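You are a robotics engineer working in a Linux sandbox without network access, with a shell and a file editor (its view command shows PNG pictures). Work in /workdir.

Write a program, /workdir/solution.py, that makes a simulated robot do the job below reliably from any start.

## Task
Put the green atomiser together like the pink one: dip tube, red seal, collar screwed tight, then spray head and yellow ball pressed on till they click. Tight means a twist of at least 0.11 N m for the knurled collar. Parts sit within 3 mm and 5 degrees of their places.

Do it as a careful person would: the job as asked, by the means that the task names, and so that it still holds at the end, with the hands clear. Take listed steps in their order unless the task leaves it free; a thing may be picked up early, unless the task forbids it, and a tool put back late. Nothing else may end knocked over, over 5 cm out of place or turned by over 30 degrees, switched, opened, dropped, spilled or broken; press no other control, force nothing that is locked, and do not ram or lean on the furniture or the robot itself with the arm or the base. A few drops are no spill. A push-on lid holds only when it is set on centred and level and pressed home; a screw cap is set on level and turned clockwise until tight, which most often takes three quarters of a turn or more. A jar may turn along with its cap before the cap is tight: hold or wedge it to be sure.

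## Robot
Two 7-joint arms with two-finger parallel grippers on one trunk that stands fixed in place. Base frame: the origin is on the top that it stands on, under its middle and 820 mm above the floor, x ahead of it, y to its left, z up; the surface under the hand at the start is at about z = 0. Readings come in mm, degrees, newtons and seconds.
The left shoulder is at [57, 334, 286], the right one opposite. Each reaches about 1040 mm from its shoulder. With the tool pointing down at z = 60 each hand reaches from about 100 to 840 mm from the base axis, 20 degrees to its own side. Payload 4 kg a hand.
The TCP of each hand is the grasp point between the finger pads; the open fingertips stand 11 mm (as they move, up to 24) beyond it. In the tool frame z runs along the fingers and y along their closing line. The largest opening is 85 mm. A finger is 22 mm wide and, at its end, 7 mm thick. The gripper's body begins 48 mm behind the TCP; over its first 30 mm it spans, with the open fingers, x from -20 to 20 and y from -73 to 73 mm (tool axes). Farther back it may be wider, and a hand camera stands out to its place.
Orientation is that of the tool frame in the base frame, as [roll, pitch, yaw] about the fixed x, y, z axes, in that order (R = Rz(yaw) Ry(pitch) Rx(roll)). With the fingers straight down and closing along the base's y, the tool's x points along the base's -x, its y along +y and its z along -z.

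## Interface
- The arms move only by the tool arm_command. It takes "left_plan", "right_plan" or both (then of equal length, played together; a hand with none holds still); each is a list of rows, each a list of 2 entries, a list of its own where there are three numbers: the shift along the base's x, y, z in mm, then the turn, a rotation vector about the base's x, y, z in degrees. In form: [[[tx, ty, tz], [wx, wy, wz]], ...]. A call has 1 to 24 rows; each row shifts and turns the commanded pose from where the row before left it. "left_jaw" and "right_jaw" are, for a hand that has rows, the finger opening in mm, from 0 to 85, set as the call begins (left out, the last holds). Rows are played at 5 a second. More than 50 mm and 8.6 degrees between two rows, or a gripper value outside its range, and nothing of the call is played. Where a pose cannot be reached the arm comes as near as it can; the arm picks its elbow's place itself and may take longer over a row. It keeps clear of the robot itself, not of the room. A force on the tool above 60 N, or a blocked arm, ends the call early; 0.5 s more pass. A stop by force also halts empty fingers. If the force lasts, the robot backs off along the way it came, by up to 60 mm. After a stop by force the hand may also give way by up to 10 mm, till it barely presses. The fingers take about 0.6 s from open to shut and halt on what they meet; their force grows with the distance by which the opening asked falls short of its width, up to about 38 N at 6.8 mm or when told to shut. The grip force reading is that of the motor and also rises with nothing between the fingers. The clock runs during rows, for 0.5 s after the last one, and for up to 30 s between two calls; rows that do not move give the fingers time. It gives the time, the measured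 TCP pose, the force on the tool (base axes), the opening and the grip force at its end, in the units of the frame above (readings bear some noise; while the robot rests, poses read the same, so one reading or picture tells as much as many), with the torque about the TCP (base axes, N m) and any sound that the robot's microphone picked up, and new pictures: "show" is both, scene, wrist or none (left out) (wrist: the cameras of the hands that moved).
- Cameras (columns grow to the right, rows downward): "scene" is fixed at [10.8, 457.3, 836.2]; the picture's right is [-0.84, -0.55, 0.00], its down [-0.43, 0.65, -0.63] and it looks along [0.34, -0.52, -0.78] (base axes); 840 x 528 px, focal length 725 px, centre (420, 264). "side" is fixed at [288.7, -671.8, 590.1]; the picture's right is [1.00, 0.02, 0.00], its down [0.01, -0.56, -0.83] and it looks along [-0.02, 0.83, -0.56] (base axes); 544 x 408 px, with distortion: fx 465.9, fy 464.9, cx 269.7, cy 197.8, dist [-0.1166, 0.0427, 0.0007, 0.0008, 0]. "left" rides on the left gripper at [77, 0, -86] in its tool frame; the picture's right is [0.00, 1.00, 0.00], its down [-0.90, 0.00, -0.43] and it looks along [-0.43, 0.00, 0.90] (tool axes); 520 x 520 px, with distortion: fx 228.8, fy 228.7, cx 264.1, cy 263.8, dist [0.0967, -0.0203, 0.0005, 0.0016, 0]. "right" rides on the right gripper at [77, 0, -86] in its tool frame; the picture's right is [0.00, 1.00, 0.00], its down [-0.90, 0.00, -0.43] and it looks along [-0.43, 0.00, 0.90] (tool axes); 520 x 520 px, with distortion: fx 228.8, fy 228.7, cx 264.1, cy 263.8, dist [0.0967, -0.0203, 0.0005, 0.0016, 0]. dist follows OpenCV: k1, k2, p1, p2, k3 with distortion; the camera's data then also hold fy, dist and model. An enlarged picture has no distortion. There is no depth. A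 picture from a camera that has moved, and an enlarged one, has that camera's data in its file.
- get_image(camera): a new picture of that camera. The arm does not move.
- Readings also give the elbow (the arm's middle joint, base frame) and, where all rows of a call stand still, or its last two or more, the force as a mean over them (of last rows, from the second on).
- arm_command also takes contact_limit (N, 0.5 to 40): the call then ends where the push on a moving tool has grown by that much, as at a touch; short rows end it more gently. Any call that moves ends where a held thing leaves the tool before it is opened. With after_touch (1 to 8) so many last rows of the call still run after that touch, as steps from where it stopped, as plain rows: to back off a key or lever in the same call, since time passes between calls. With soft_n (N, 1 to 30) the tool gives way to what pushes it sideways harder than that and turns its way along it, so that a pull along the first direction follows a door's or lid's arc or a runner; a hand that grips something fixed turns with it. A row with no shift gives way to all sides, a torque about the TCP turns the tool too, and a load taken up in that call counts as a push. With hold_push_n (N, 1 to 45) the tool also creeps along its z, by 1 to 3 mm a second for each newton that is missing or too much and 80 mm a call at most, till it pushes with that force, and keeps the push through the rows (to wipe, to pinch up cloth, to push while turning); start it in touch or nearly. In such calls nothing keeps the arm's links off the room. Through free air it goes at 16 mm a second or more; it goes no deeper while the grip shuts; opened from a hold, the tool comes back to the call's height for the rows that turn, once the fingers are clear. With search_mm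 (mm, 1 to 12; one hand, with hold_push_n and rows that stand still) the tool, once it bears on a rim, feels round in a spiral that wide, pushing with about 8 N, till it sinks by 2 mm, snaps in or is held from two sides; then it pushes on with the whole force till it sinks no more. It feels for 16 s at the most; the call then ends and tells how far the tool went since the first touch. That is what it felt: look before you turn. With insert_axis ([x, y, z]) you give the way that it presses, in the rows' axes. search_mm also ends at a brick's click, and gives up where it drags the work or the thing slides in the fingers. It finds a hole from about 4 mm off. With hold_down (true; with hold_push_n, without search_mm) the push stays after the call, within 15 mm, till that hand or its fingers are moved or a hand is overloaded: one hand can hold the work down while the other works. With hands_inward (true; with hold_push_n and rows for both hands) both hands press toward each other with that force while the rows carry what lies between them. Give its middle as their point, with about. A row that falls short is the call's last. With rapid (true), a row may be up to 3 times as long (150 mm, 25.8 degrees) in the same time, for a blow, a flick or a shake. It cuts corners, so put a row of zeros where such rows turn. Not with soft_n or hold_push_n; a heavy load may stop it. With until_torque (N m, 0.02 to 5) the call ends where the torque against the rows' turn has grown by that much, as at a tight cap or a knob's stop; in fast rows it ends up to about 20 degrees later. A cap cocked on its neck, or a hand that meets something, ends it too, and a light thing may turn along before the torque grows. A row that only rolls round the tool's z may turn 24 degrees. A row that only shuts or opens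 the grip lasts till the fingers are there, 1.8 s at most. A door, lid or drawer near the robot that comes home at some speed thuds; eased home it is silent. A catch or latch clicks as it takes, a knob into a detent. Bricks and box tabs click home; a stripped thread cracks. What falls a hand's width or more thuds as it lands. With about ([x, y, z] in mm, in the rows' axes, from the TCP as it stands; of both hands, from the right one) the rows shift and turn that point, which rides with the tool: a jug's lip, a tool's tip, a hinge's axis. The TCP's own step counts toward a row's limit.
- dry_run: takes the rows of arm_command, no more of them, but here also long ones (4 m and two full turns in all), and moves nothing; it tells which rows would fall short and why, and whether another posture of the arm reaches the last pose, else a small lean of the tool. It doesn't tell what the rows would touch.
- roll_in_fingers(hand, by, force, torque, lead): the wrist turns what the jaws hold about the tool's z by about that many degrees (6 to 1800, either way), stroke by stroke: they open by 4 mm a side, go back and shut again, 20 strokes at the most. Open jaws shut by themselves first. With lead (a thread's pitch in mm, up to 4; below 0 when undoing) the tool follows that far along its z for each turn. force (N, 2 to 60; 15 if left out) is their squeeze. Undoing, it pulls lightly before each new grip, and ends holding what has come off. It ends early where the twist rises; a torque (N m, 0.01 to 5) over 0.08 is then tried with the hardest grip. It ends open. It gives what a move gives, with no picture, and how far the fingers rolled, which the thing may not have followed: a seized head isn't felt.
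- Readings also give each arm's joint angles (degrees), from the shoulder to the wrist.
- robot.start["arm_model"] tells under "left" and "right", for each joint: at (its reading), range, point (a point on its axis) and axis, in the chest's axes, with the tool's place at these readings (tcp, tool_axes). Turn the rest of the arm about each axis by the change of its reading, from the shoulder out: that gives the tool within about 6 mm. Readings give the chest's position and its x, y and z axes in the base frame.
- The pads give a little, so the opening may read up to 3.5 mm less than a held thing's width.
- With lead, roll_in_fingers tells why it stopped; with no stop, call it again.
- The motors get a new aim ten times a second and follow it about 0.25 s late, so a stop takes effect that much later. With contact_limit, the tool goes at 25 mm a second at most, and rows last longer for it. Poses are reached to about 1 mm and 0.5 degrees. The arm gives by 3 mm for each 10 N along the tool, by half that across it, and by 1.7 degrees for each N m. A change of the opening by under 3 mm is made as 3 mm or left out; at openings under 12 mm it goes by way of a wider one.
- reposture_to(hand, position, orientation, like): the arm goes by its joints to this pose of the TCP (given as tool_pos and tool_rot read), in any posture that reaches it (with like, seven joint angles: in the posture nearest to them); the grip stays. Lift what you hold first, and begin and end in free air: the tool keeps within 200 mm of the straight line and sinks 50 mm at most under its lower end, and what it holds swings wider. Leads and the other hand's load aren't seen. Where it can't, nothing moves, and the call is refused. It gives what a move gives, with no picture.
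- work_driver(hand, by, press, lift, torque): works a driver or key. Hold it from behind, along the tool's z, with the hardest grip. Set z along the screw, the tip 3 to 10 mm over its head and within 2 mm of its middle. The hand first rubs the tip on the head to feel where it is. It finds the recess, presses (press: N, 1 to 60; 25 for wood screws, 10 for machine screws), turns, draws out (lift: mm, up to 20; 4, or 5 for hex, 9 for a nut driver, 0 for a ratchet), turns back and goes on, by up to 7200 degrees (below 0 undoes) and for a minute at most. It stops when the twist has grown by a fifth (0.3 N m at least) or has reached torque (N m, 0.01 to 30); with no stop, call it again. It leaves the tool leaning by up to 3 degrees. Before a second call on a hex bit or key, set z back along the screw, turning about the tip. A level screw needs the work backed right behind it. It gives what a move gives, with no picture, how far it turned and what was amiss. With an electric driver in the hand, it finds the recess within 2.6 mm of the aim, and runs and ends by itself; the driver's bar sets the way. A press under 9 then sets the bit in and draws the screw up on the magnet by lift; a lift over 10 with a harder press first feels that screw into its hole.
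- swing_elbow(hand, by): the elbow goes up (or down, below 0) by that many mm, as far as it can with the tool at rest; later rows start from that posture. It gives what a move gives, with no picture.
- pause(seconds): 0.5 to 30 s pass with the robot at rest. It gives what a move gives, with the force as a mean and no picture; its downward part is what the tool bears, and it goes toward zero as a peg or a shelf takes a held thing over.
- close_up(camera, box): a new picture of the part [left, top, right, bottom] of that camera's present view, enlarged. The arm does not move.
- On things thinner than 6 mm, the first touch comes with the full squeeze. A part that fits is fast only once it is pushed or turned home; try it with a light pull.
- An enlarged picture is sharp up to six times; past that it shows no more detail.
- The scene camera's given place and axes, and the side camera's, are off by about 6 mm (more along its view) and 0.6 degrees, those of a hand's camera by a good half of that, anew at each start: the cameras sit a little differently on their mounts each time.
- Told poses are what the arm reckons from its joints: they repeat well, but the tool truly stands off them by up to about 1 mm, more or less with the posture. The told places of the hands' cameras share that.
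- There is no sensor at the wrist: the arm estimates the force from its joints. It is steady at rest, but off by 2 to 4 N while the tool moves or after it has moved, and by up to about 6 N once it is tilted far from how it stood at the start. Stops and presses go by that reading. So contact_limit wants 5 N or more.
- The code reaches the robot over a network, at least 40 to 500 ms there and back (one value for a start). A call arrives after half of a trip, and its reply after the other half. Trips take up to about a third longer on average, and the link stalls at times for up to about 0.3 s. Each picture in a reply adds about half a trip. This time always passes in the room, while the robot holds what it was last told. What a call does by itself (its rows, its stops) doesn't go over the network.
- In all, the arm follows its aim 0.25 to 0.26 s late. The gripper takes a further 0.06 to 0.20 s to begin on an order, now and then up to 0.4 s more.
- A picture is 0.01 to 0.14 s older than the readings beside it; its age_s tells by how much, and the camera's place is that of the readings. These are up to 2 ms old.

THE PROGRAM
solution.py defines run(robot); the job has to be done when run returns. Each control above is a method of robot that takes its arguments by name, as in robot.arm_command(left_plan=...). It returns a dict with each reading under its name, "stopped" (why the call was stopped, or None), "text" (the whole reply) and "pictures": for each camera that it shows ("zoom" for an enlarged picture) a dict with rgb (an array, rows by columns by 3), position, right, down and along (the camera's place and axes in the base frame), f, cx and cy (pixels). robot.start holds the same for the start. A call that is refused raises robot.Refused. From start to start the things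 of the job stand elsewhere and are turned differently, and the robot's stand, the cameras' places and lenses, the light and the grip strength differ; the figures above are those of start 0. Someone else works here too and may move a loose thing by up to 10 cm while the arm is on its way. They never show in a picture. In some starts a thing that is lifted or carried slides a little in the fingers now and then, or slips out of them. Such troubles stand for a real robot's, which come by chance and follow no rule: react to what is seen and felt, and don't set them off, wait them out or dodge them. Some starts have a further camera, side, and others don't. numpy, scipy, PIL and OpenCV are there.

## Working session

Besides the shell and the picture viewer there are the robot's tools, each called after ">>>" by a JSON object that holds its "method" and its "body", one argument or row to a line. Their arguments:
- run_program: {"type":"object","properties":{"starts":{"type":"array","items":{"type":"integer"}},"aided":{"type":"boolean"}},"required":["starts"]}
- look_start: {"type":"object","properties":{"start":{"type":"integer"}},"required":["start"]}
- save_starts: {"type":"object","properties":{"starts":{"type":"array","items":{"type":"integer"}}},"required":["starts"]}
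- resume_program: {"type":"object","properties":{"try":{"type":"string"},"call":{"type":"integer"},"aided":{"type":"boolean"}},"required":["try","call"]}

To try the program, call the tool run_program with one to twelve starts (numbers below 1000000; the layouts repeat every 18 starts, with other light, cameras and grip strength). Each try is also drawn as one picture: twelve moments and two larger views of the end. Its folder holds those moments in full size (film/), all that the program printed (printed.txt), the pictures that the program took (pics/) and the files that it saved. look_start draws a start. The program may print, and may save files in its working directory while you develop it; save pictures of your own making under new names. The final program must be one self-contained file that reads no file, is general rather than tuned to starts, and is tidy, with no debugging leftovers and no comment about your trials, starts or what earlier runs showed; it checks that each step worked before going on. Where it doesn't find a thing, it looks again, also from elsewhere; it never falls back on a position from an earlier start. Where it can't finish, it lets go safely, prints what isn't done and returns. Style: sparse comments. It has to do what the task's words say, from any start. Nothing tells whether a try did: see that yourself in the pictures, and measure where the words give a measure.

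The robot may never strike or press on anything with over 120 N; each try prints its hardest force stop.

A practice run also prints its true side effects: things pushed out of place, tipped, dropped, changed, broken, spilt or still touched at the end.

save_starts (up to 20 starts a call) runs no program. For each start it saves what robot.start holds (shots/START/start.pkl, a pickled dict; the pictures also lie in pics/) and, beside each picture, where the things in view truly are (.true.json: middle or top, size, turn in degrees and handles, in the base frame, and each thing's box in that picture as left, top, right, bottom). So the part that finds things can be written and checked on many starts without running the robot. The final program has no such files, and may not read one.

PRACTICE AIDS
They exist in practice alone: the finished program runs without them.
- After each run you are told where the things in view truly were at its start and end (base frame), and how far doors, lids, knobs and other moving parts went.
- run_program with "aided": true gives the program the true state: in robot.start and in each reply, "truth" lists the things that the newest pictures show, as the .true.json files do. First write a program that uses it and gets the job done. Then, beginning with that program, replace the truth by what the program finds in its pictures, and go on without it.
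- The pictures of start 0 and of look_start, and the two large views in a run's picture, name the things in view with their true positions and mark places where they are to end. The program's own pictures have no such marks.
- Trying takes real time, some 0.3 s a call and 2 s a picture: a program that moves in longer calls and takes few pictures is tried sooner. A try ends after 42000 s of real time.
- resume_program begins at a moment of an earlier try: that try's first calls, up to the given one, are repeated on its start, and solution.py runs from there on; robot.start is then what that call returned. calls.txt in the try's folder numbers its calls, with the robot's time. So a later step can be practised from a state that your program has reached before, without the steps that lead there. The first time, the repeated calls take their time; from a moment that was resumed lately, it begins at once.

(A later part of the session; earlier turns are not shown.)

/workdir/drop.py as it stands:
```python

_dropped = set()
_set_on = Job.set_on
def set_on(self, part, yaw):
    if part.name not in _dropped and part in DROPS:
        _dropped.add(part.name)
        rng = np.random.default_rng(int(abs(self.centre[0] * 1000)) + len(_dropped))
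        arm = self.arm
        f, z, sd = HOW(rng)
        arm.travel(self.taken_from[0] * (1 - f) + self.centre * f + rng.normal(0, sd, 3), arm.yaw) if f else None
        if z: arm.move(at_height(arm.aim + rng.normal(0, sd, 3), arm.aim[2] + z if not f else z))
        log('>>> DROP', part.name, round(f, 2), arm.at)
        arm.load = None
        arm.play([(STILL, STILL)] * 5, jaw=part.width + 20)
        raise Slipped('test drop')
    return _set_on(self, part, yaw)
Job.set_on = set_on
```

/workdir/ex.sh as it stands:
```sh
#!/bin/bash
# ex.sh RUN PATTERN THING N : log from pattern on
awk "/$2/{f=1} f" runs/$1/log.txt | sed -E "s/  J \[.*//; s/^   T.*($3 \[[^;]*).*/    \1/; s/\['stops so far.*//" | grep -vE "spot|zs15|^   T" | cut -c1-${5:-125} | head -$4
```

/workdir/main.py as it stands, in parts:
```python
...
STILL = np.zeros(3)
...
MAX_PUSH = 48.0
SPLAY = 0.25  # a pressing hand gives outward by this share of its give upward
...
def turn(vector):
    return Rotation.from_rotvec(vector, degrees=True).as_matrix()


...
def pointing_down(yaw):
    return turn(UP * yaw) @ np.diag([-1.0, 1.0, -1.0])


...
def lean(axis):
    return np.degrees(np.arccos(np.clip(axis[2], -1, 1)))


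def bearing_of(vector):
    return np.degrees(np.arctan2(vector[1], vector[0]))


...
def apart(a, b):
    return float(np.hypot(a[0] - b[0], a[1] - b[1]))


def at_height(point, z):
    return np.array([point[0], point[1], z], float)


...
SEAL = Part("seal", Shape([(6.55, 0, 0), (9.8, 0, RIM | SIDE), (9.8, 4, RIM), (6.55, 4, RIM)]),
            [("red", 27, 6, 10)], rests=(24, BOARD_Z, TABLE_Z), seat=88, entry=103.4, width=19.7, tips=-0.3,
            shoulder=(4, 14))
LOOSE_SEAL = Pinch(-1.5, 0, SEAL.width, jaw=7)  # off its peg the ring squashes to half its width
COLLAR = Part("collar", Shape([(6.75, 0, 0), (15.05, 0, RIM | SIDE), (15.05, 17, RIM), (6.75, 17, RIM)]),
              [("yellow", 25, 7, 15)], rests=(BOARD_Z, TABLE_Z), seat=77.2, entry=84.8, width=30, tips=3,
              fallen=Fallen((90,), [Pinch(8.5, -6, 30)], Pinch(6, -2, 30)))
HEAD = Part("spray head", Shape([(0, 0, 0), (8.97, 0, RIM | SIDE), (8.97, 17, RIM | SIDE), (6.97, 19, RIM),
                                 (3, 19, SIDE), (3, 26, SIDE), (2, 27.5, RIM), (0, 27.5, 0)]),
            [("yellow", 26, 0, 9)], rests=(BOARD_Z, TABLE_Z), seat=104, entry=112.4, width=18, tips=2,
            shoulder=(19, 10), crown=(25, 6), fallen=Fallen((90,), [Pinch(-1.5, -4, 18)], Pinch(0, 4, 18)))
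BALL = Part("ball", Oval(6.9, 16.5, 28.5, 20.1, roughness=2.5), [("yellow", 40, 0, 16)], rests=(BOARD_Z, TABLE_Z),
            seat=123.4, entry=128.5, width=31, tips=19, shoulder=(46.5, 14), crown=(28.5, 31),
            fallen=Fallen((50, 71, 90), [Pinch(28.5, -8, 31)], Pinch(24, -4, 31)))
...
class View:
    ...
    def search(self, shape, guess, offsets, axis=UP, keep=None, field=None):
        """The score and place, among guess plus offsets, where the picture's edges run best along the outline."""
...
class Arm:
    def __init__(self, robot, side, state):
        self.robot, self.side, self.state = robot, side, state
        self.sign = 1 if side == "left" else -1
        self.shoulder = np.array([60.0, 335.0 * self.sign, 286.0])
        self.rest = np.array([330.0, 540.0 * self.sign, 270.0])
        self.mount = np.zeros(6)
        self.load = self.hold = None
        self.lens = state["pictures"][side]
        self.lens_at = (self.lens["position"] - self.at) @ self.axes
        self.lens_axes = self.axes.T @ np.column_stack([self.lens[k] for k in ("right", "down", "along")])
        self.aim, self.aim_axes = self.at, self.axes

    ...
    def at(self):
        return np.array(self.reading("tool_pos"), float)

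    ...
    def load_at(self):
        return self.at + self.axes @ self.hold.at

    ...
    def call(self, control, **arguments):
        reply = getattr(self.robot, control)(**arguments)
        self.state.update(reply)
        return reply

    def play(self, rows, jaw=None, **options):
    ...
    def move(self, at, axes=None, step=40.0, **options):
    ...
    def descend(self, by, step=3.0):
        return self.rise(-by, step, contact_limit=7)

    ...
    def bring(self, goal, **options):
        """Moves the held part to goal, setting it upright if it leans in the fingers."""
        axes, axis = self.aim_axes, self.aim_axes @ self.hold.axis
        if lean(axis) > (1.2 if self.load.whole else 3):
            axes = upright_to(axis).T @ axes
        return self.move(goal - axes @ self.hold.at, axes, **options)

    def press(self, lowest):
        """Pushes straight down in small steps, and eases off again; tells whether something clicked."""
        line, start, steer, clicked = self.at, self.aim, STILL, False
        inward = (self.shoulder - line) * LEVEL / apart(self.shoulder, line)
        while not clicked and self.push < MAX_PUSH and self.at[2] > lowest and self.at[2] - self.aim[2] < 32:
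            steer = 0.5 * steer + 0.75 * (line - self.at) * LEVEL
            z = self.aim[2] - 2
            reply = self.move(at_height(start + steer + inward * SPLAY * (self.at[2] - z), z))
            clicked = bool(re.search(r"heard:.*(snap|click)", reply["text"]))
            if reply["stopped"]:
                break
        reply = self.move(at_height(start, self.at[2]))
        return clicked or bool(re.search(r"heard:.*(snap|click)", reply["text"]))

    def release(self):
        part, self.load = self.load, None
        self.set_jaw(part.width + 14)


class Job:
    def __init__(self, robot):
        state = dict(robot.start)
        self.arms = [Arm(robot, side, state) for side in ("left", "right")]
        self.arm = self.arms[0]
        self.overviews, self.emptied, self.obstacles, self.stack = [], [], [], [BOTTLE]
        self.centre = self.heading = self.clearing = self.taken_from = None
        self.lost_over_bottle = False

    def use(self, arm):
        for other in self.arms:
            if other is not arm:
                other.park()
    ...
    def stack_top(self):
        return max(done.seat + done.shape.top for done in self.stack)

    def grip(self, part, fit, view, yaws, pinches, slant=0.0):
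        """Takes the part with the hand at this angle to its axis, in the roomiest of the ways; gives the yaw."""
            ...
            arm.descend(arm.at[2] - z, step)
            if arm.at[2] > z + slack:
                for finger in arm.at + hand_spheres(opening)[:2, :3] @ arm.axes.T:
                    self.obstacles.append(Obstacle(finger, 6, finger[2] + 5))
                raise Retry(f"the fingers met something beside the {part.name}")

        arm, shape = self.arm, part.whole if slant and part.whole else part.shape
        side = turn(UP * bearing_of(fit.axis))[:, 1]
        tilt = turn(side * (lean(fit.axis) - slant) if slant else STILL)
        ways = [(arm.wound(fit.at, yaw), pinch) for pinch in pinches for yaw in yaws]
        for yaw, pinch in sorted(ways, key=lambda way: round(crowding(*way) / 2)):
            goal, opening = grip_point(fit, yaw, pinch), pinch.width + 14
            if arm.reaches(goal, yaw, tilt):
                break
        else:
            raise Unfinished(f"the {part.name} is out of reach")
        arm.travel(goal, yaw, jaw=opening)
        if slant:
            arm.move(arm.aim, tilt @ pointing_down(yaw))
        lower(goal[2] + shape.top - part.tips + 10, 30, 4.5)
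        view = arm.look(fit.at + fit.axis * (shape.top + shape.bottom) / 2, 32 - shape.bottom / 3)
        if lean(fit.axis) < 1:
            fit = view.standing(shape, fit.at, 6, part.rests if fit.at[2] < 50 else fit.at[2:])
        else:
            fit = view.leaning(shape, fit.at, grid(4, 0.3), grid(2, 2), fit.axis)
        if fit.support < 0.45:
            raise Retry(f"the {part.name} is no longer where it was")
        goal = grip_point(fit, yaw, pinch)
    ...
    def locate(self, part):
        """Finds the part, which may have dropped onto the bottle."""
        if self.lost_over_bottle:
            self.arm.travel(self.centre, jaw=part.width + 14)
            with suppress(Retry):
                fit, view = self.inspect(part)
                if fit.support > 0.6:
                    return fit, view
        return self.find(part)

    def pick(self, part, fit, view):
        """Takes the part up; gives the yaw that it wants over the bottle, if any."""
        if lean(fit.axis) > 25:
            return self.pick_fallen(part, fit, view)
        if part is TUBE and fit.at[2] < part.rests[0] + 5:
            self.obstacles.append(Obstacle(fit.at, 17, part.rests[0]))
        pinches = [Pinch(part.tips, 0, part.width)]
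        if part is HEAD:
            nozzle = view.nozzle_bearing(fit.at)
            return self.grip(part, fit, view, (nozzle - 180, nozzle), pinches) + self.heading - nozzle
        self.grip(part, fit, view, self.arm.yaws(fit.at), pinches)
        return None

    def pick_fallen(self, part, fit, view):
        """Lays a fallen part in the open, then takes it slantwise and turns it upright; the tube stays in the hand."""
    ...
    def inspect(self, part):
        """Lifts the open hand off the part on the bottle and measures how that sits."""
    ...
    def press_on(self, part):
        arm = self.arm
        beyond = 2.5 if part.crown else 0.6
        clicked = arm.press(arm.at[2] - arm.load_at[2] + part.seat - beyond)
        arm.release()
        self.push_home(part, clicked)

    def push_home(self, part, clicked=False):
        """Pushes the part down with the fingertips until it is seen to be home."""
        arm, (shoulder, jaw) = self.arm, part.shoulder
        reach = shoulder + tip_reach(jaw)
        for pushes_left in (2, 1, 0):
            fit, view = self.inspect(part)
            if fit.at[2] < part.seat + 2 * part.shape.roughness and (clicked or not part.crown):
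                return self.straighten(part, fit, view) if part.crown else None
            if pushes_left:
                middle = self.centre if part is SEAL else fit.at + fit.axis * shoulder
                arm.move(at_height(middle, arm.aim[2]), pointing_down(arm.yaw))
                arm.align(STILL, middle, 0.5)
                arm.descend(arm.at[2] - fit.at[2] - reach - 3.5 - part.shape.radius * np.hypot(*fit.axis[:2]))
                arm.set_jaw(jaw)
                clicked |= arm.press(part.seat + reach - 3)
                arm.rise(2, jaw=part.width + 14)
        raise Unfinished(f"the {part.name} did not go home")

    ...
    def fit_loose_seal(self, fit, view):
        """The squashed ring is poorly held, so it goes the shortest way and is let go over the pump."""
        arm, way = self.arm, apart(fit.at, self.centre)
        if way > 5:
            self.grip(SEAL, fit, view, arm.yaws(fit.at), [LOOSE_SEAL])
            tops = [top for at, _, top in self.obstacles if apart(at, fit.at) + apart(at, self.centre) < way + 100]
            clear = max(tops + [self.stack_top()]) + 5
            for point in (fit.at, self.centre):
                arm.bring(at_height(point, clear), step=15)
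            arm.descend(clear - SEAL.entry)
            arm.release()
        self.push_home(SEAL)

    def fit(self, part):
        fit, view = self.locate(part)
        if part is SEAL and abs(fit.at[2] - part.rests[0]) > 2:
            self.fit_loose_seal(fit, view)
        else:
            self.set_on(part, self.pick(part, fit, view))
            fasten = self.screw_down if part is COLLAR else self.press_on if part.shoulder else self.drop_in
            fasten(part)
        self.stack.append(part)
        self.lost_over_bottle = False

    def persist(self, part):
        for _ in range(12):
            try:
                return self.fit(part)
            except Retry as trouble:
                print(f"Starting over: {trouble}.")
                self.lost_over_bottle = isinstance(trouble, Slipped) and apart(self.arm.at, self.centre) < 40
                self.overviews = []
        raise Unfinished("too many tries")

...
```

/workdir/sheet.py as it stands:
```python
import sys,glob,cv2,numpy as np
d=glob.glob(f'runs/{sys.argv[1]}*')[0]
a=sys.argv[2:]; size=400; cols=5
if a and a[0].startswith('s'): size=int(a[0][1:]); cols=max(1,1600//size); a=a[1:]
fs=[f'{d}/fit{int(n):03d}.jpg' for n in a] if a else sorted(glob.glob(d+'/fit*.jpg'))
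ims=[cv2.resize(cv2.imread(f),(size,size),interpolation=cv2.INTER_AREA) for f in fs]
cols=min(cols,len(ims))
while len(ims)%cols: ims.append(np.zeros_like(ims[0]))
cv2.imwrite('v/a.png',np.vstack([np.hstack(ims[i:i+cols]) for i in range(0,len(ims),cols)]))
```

>>> {"method": "resume_program", "body": {
  "try": "041_start3",
  "call": 141,
  "aided": true
}}

```text
start 3: the program ran to its end; ended at 279 s after 34 calls; force stops 0; side effects: none; picture: runs/042_start3/film.png
truly, at the start (base frame, mm): dip tube middle [351.0, 189.0, 56.0], turned -84.0 degrees; neck seal middle [318.0, 261.0, 26.0], turned -84.0 degrees; knurled collar middle [236.0, 227.0, 21.0], turned -84.0 degrees; spray head middle [320.0, -121.0, 26.0], turned -84.0 degrees; squeeze ball middle [284.0, -199.0, 36.0], turned -84.0 degrees; wax warmer plug middle [643.0, 258.0, 260.0], turned -84.0 degrees; roller heater lid middle [492.0, 407.0, 102.0], turned to -0.0 degrees (shut 0.0, open 95.0); wax warmer cord middle [628.0, 267.0, 83.0]; roller heater plug middle [617.0, 486.0, 260.0], turned -84.0 degrees; wax heat dial middle [421.0, 172.0, 40.0], turned to 0.0 degrees (shut 0.0, open 140.0); wax warmer middle [508.0, 182.0, 38.0], turned -84.0 degrees; roller heater switch middle [431.0, 324.0, 28.0], turned to -0.0 degrees (shut 0.0, open 50.0); nail lamp plug middle [665.0, 59.0, 260.0], turned -84.0 degrees; finished pink atomiser middle [388.0, -184.0, 92.0], turned -84.0 degrees; roller heater middle [492.0, 407.0, 35.0], turned -84.0 degrees; ring box middle [623.0, -168.0, 497.0], turned -82.0 degrees
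truly, at the end (base frame, mm): dip tube middle [321.0, -35.0, 72.0], turned 154.0 degrees; neck seal middle [321.0, -35.0, 90.0], turned -63.0 degrees; spray head middle [320.0, -121.0, 26.0], turned -84.0 degrees; squeeze ball middle [284.0, -199.0, 36.0], turned -84.0 degrees; green atomiser bottle middle [321.0, -35.0, 49.0], turned -83.0 degrees; atomiser work board middle [308.0, 34.0, 35.0], turned -84.0 degrees; finished pink atomiser middle [388.0, -184.0, 92.0], turned -84.0 degrees; ultrasonic cleaner lid middle [446.0, 648.0, 99.0], turned to -0.0 degrees (shut 0.0, open 100.0); hot roller middle [316.0, 493.0, 30.0], turned 96.0 degrees; hair dryer switch middle [316.0, 435.0, 48.0], turned to -0.0 degrees (shut 0.0, open 50.0); nail lamp button middle [568.0, -78.0, 109.0], slid to -0.0 (shut 0.0, open 3.0); wax heat dial middle [421.0, 172.0, 40.0], turned to 0.0 degrees (shut 0.0, open 140.0); cleaner start button middle [380.0, 590.0, 25.0], slid to -0.0 (shut 0.0, open 3.0); nail lamp middle [541.0, -25.0, 53.0], turned -84.0 degrees; roller heater lid middle [492.0, 407.0, 102.0], turned to -0.0 degrees (shut 0.0, open 95.0); hair dryer middle [302.0, 400.0, 36.0], turned -84.0 degrees
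truly, parts that move: roller heater lid turns from 0 (shut) to 95 (open) degrees: -0 at the start, -0 to -0 on the way, -0 at the end; wax heat dial turns from 0 (shut) to 140 (open) degrees: 0 at the start, 0 to 0 on the way, 0 at the end; roller heater switch turns from 0 (shut) to 50 (open) degrees: -0 at the start, -0 to -0 on the way, -0 at the end; ultrasonic cleaner lid turns from 0 (shut) to 100 (open) degrees: -0 at the start, -0 to -0 on the way, -0 at the end; hair dryer switch turns from 0 (shut) to 50 (open) degrees: -0 at the start, -0 to -0 on the way, -0 at the end; cleaner start button slides from 0 (shut) to 3 (open) mm: -0 at the start, -0 to -0 on the way, -0 at the end; nail lamp button slides from 0 (shut) to 3 (open) mm: -0 at the start, -0 to -0 on the way, -0 at the end
```

```bash
cd /workdir && R=$(ls runs | tail -1); echo $R; ./ex.sh $R "" "k seal" 90 120
```

```text
042_start3
== push_home seal
#1 254s r   [321.7, -34.6, 148.2] y-0 F [-1, 2, 2] gap 23.9   
    k seal [321, -34, 103] y-64 t0
   fit v1 seal [321.83 -34.24 100.98] tool [-0.13  0.36 47.22] lean [-0.   0.1] sup 0.93 zs2.5
   RED 1.00
#3 255s r   [321.7, -34.7, 147.9] y-0 F [-1, 2, 1] gap 23.9   
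#4 257s r  {'cl': 7} [322.3, -34.8, 133.0] y-0 F [0, 2, 0] gap 23.9   
#5 258s r  {'jaw': 14.0} [322.1, -34.8, 132.7] y-0 F [0, 2, 0] gap 14.0   
#6 259s r   [321.3, -34.9, 131.0] y-0 F [0, 3, 0] gap 14.0   
#7 260s r   [321.7, -34.9, 129.2] y-0 F [1, 3, 1] gap 14.0   
#8 260s r   [322.5, -34.7, 129.4] y-0 F [1, 2, 5] gap 14.0   
#9 261s r   [322.4, -34.8, 129.4] y-0 F [2, 2, 10] gap 14.0   
#10 262s r   [322.2, -34.7, 129.1] y-0 F [3, 2, 14] gap 14.0   
#11 263s r   [321.6, -34.8, 127.8] y-0 F [3, 3, 14] gap 14.0   
#12 264s r   [321.3, -35.1, 126.1] y-0 F [2, 2, 15] gap 14.0   
#13 265s r   [321.8, -34.5, 123.8] y-0 F [0, 2, 15] gap 14.0   
#14 266s r   [321.5, -34.9, 121.9] y-0 F [1, 3, 15] gap 14.0   
#15 266s r   [321.7, -35.0, 119.9] y-0 F [0, 2, 15] gap 14.0   
#16 267s r   [321.5, -34.9, 117.6] y-0 F [2, 1, 15] gap 14.0   
#17 268s r   [321.8, -34.7, 115.7] y-0 F [0, 1, 15] gap 14.0   
#18 269s r   [321.7, -34.8, 115.6] y-0 F [1, 1, 19] gap 14.3   
#19 270s r   [321.7, -34.7, 115.6] y-0 F [1, 1, 23] gap 14.3   
#20 271s r   [321.7, -34.6, 115.5] y-0 F [0, 0, 28] gap 14.3   
#21 272s r   [321.6, -34.7, 115.5] y-0 F [2, 0, 32] gap 14.3   
#22 272s r   [321.6, -34.6, 115.4] y-0 F [1, 0, 36] gap 14.8   
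#23 273s r   [321.6, -34.8, 115.4] y-0 F [0, 0, 41] gap 14.8   
#24 274s r   [321.6, -34.7, 115.3] y-0 F [0, -1, 45] gap 14.8   
#25 275s r   [321.5, -34.9, 115.3] y-0 F [2, 0, 49] gap 14.8   
#26 276s r   [321.8, -35.5, 116.1] y-0 F [1, 1, 3] gap 14.0   
#27 277s r  {'jaw': 33.7} [321.6, -35.3, 117.0] y-0 F [1, 2, 2] gap 34.1   
#28 278s r   [321.5, -35.1, 148.0] y-0 F [0, 2, -1] gap 34.1   
    k seal [321, -35, 90] y-63 t0
   fit v2 seal [321.02 -34.92  87.88] tool [ 0.48  0.18 60.12] lean [-0.2  0. ] sup 0.76 zs2.5
   RED 0.71
```

```bash
cd /workdir; ./ex.sh 032_start2 "DROP collar" "collar" 42 130; python3 sheet.py 032_start2 s400 44 47 48
```

```text
>>> DROP collar 0.99 [295.8  16.5 214.1]
#212 331s r  {'jaw': 50.0} [295.6, 17.5, 214.0] y50 F [1, 1, 0] gap 50.5  ['heard: thud'] 
>>> Starting over: test drop.
== pick collar
#213 333s r  {'jaw': 44.0} [304.7, 13.2, 214.3] y0 F [1, 0, 0] gap 44.5   
#214 335s r   [305.2, 13.7, 147.0] y0 F [1, 0, 0] gap 44.5   
    collar [300, 17, 104] y-98 t40
   fit v44 collar [302.74  15.3   87.74] tool [ 2.76  1.92 59.24] lean [-4.5 -0.3] sup 0.19 zs2.5
#216 337s r   [304.6, 13.9, 214.7] y0 F [0, -1, 0] gap 44.5   
#217 338s r  {'jaw': 85.0} [329.7, 149.0, 269.4] y0 F [0, 0, 0] gap 85.1   
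    collar [300, 17, 104] y-98 t40
#219 340s r  {'jaw': 85.0} [330.3, -100.5, 269.5] y0 F [1, 1, -2] gap 85.1   
    collar [300, 17, 104] y-98 t40
#221 344s r   [329.7, -541.1, 269.5] y-70 F [0, 0, 0] gap 85.1   
#222 349s l   [288.6, -153.9, 214.4] y-0 F [1, 2, 0] gap 85.1   
    collar [300, 17, 104] y-98 t40
   fit v47 collar [ 287.99 -149.87   20.81] tool [  1.31   4.03 193.58] lean [-0.  0.] sup 0.27 zs0
   LYING v47 [ 279.9  -151.57   37.33] tilt 112 b0 sup 0.31
#224 353s l   [311.1, -63.1, 212.5] y-0 F [1, 1, 1] gap 85.1   
    collar [300, 17, 104] y-98 t40
   fit v48 collar [313.83 -75.95  12.  ] tool [ -2.45 -12.83 200.5 ] lean [-0.  0.] sup 0.19 zs0
   LYING v48 [312.09 -78.45  22.21] tilt 91 b94 sup 0.22
#226 361s l   [330.5, 537.7, 267.6] y70 F [0, 2, 0] gap 85.1   
#227 364s r   [420.9, -130.7, 214.4] y0 F [1, 0, -1] gap 85.1   
    collar [300, 17, 104] y-98 t40
   fit v49 collar [ 398.78 -120.29   12.  ] tool [ 22.46  11.51 202.3 ] lean [-0.  0.] sup 0.24 zs0
   LYING v49 [ 409.39 -129.45   26.92] tilt 91 b-110 sup 0.35
#229 369s r   [316.3, 59.9, 214.3] y0 F [-2, -1, -1] gap 85.1   
    collar [300, 17, 104] y-98 t40
   fit v50 collar [322.3   56.87  12.  ] tool [ -5.3   -2.32 202.33] lean [-0. -0.] sup 0.16 zs0
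   LYING v50 [301.52  38.77  44.06] tilt 97 b103 sup 0.57
#231 375s r  {'jaw': 85.0} [260.4, -210.4, 269.7] y0 F [0, 0, 1] gap 85.1   
    collar [300, 17, 104] y-98 t40
#233 378s r  {'jaw': 85.0} [280.1, 18.3, 269.6] y0 F [1, -1, 2] gap 85.1   
    collar [300, 17, 104] y-98 t40
#235 380s r  {'jaw': 85.0} [260.1, 248.0, 269.8] y0 F [0, -1, -1] gap 85.1   
    collar [300, 17, 104] y-98 t40
#237 386s r   [331.3, -540.6, 270.0] y-70 F [1, -1, 0] gap 85.1   
#238 390s l   [291.1, -151.8, 211.7] y-0 F [1, 2, 0] gap 85.1   
    collar [300, 17, 104] y-98 t40
   fit v54 collar [ 287.73 -150.1    21.91] tool [  4.04   1.36 189.78] lean [-0.  0.] sup 0.24 zs0
   LYING v54 [ 279.55 -153.71   38.63] tilt 107 b16 sup 0.30
```

View /workdir/v/a.png

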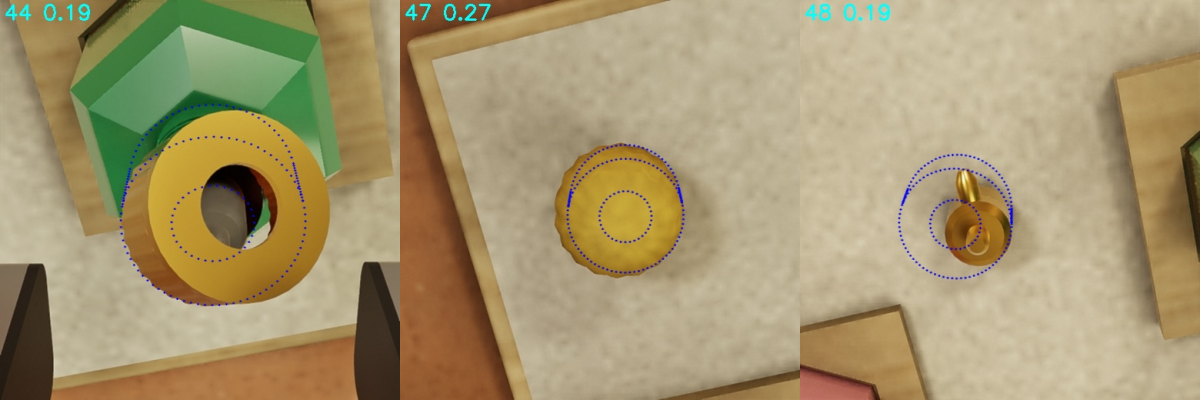

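```bash
cd /workdir && python3 - <<'E'
s=open('main.py').read()
def rep(a,b):
    global s
    assert s.count(a)==1,(s.count(a),a)
    s=s.replace(a,b)
rep('''        self.load = self.hold = None
''','''        self.load = self.hold = None
        self.clicks = 0
''')
rep('''        self.state.update(reply)
''','''        self.state.update(reply)
        self.clicks += bool(re.search(r"heard:.*(snap|click)", reply["text"]))
''')
rep('''        """Pushes straight down in small steps, and eases off again; tells whether something clicked."""
        line, start, steer, clicked = self.at, self.aim, STILL, False
''','''        """Pushes straight down in small steps till something clicks, and eases off again."""
        line, start, steer, clicks = self.at, self.aim, STILL, self.clicks
''')
rep('''        while not clicked and self.push < MAX_PUSH and self.at[2] > lowest and self.at[2] - self.aim[2] < 32:
''','''        while self.clicks == clicks and self.push < MAX_PUSH and lowest < self.at[2] < self.aim[2] + 32:
''')
rep('''            reply = self.move(at_height(start + steer + inward * SPLAY * (self.at[2] - z), z))
            clicked = bool(re.search(r"heard:.*(snap|click)", reply["text"]))
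            if reply["stopped"]:
                break
        reply = self.move(at_height(start, self.at[2]))
        return clicked or bool(re.search(r"heard:.*(snap|click)", reply["text"]))
''','''            if self.move(at_height(start + steer + inward * SPLAY * (self.at[2] - z), z))["stopped"]:
                break
        self.move(at_height(start, self.at[2]))
''')
rep('''        clicked = arm.press(arm.at[2] - arm.load_at[2] + part.seat - beyond)
        arm.release()
        self.push_home(part, clicked)

    def push_home(self, part, clicked=False):
''','''        arm.press(arm.at[2] - arm.load_at[2] + part.seat - beyond)
        arm.release()
        self.push_home(part)

    def push_home(self, part):
''')
rep("and (clicked or not part.crown):","and (arm.clicks or not part.crown):")
rep("                clicked |= arm.press(part.seat + reach - 3)","                arm.press(part.seat + reach - 3)")
rep('''        self.lost_over_bottle = False

    def persist''','''        self.lost_over_bottle = False
        for arm in self.arms:
            arm.clicks = 0

    def persist''')
rep('''isinstance(trouble, Slipped) and apart(self.arm.at, self.centre) < 40''','''apart(self.arm.at, self.centre) < 45''')
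rep('''        if part is SEAL and abs(fit.at[2] - part.rests[0]) > 2:
            self.fit_loose_seal(fit, view)
''','''        if part.shoulder and apart(fit.at, self.centre) < 4 and fit.at[2] < part.entry + 3:
            self.push_home(part)
        elif part is SEAL and abs(fit.at[2] - part.rests[0]) > 2:
            self.fit_loose_seal(fit, view)
''')
rep('''        if way > 5:
            self.grip(SEAL, fit, view, arm.yaws(fit.at), [LOOSE_SEAL])
            tops = [top for at, _, top in self.obstacles if apart(at, fit.at) + apart(at, self.centre) < way + 100]
            clear = max(tops + [self.stack_top()]) + 5
            for point in (fit.at, self.centre):
                arm.bring(at_height(point, clear), step=15)
            arm.descend(clear - SEAL.entry)
            arm.release()
''','''        self.grip(SEAL, fit, view, arm.yaws(fit.at), [LOOSE_SEAL])
        tops = [top for at, _, top in self.obstacles if apart(at, fit.at) + apart(at, self.centre) < way + 100]
        clear = max(tops + [self.stack_top()]) + 5
        for point in (fit.at, self.centre):
            arm.bring(at_height(point, clear), step=15)
        arm.descend(clear - SEAL.entry)
        arm.release()
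''')
rep('''        if lean(fit.axis) > 25:
            return self.pick_fallen(part, fit, view)
''','''        if lean(fit.axis) > 25 and fit.at[2] < 60:
            return self.pick_fallen(part, fit, view)
''')
rep('''        self.grip(part, fit, view, self.arm.yaws(fit.at), pinches)
        return None
''','''        bearing = bearing_of(fit.axis)
        yaws = (bearing, bearing + 180) if lean(fit.axis) > 10 else self.arm.yaws(fit.at)
        self.grip(part, fit, view, yaws, pinches)
        return None
''')
rep('''        tilt = turn(side * (lean(fit.axis) - slant) if slant else STILL)
''','''        tilted = lean(fit.axis) > 10
        tilt = turn(side * (lean(fit.axis) - slant) if tilted else STILL)
''')
rep('''        if slant:
            arm.move(arm.aim, tilt @ pointing_down(yaw))
''','''        if tilted:
            arm.move(arm.aim, tilt @ pointing_down(yaw))
''')
rep('''            with suppress(Retry):
                fit, view = self.inspect(part)
                if fit.support > 0.6:
                    return fit, view
''','''            with suppress(Retry):
                return self.inspect(part)
''')
open('main.py','w').write(s)
E
cat > how2.py <<'E'
DROPS = (SEAL, COLLAR, HEAD, BALL)
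def HOW(rng): return rng.uniform(0.0, 1.0), None, 3
E
cat main.py dev2.py drop.py how2.py > solution.py; python3 -m pyflakes main.py 2>/dev/null; python3 -c "import main"
```

```text
(no output)
```

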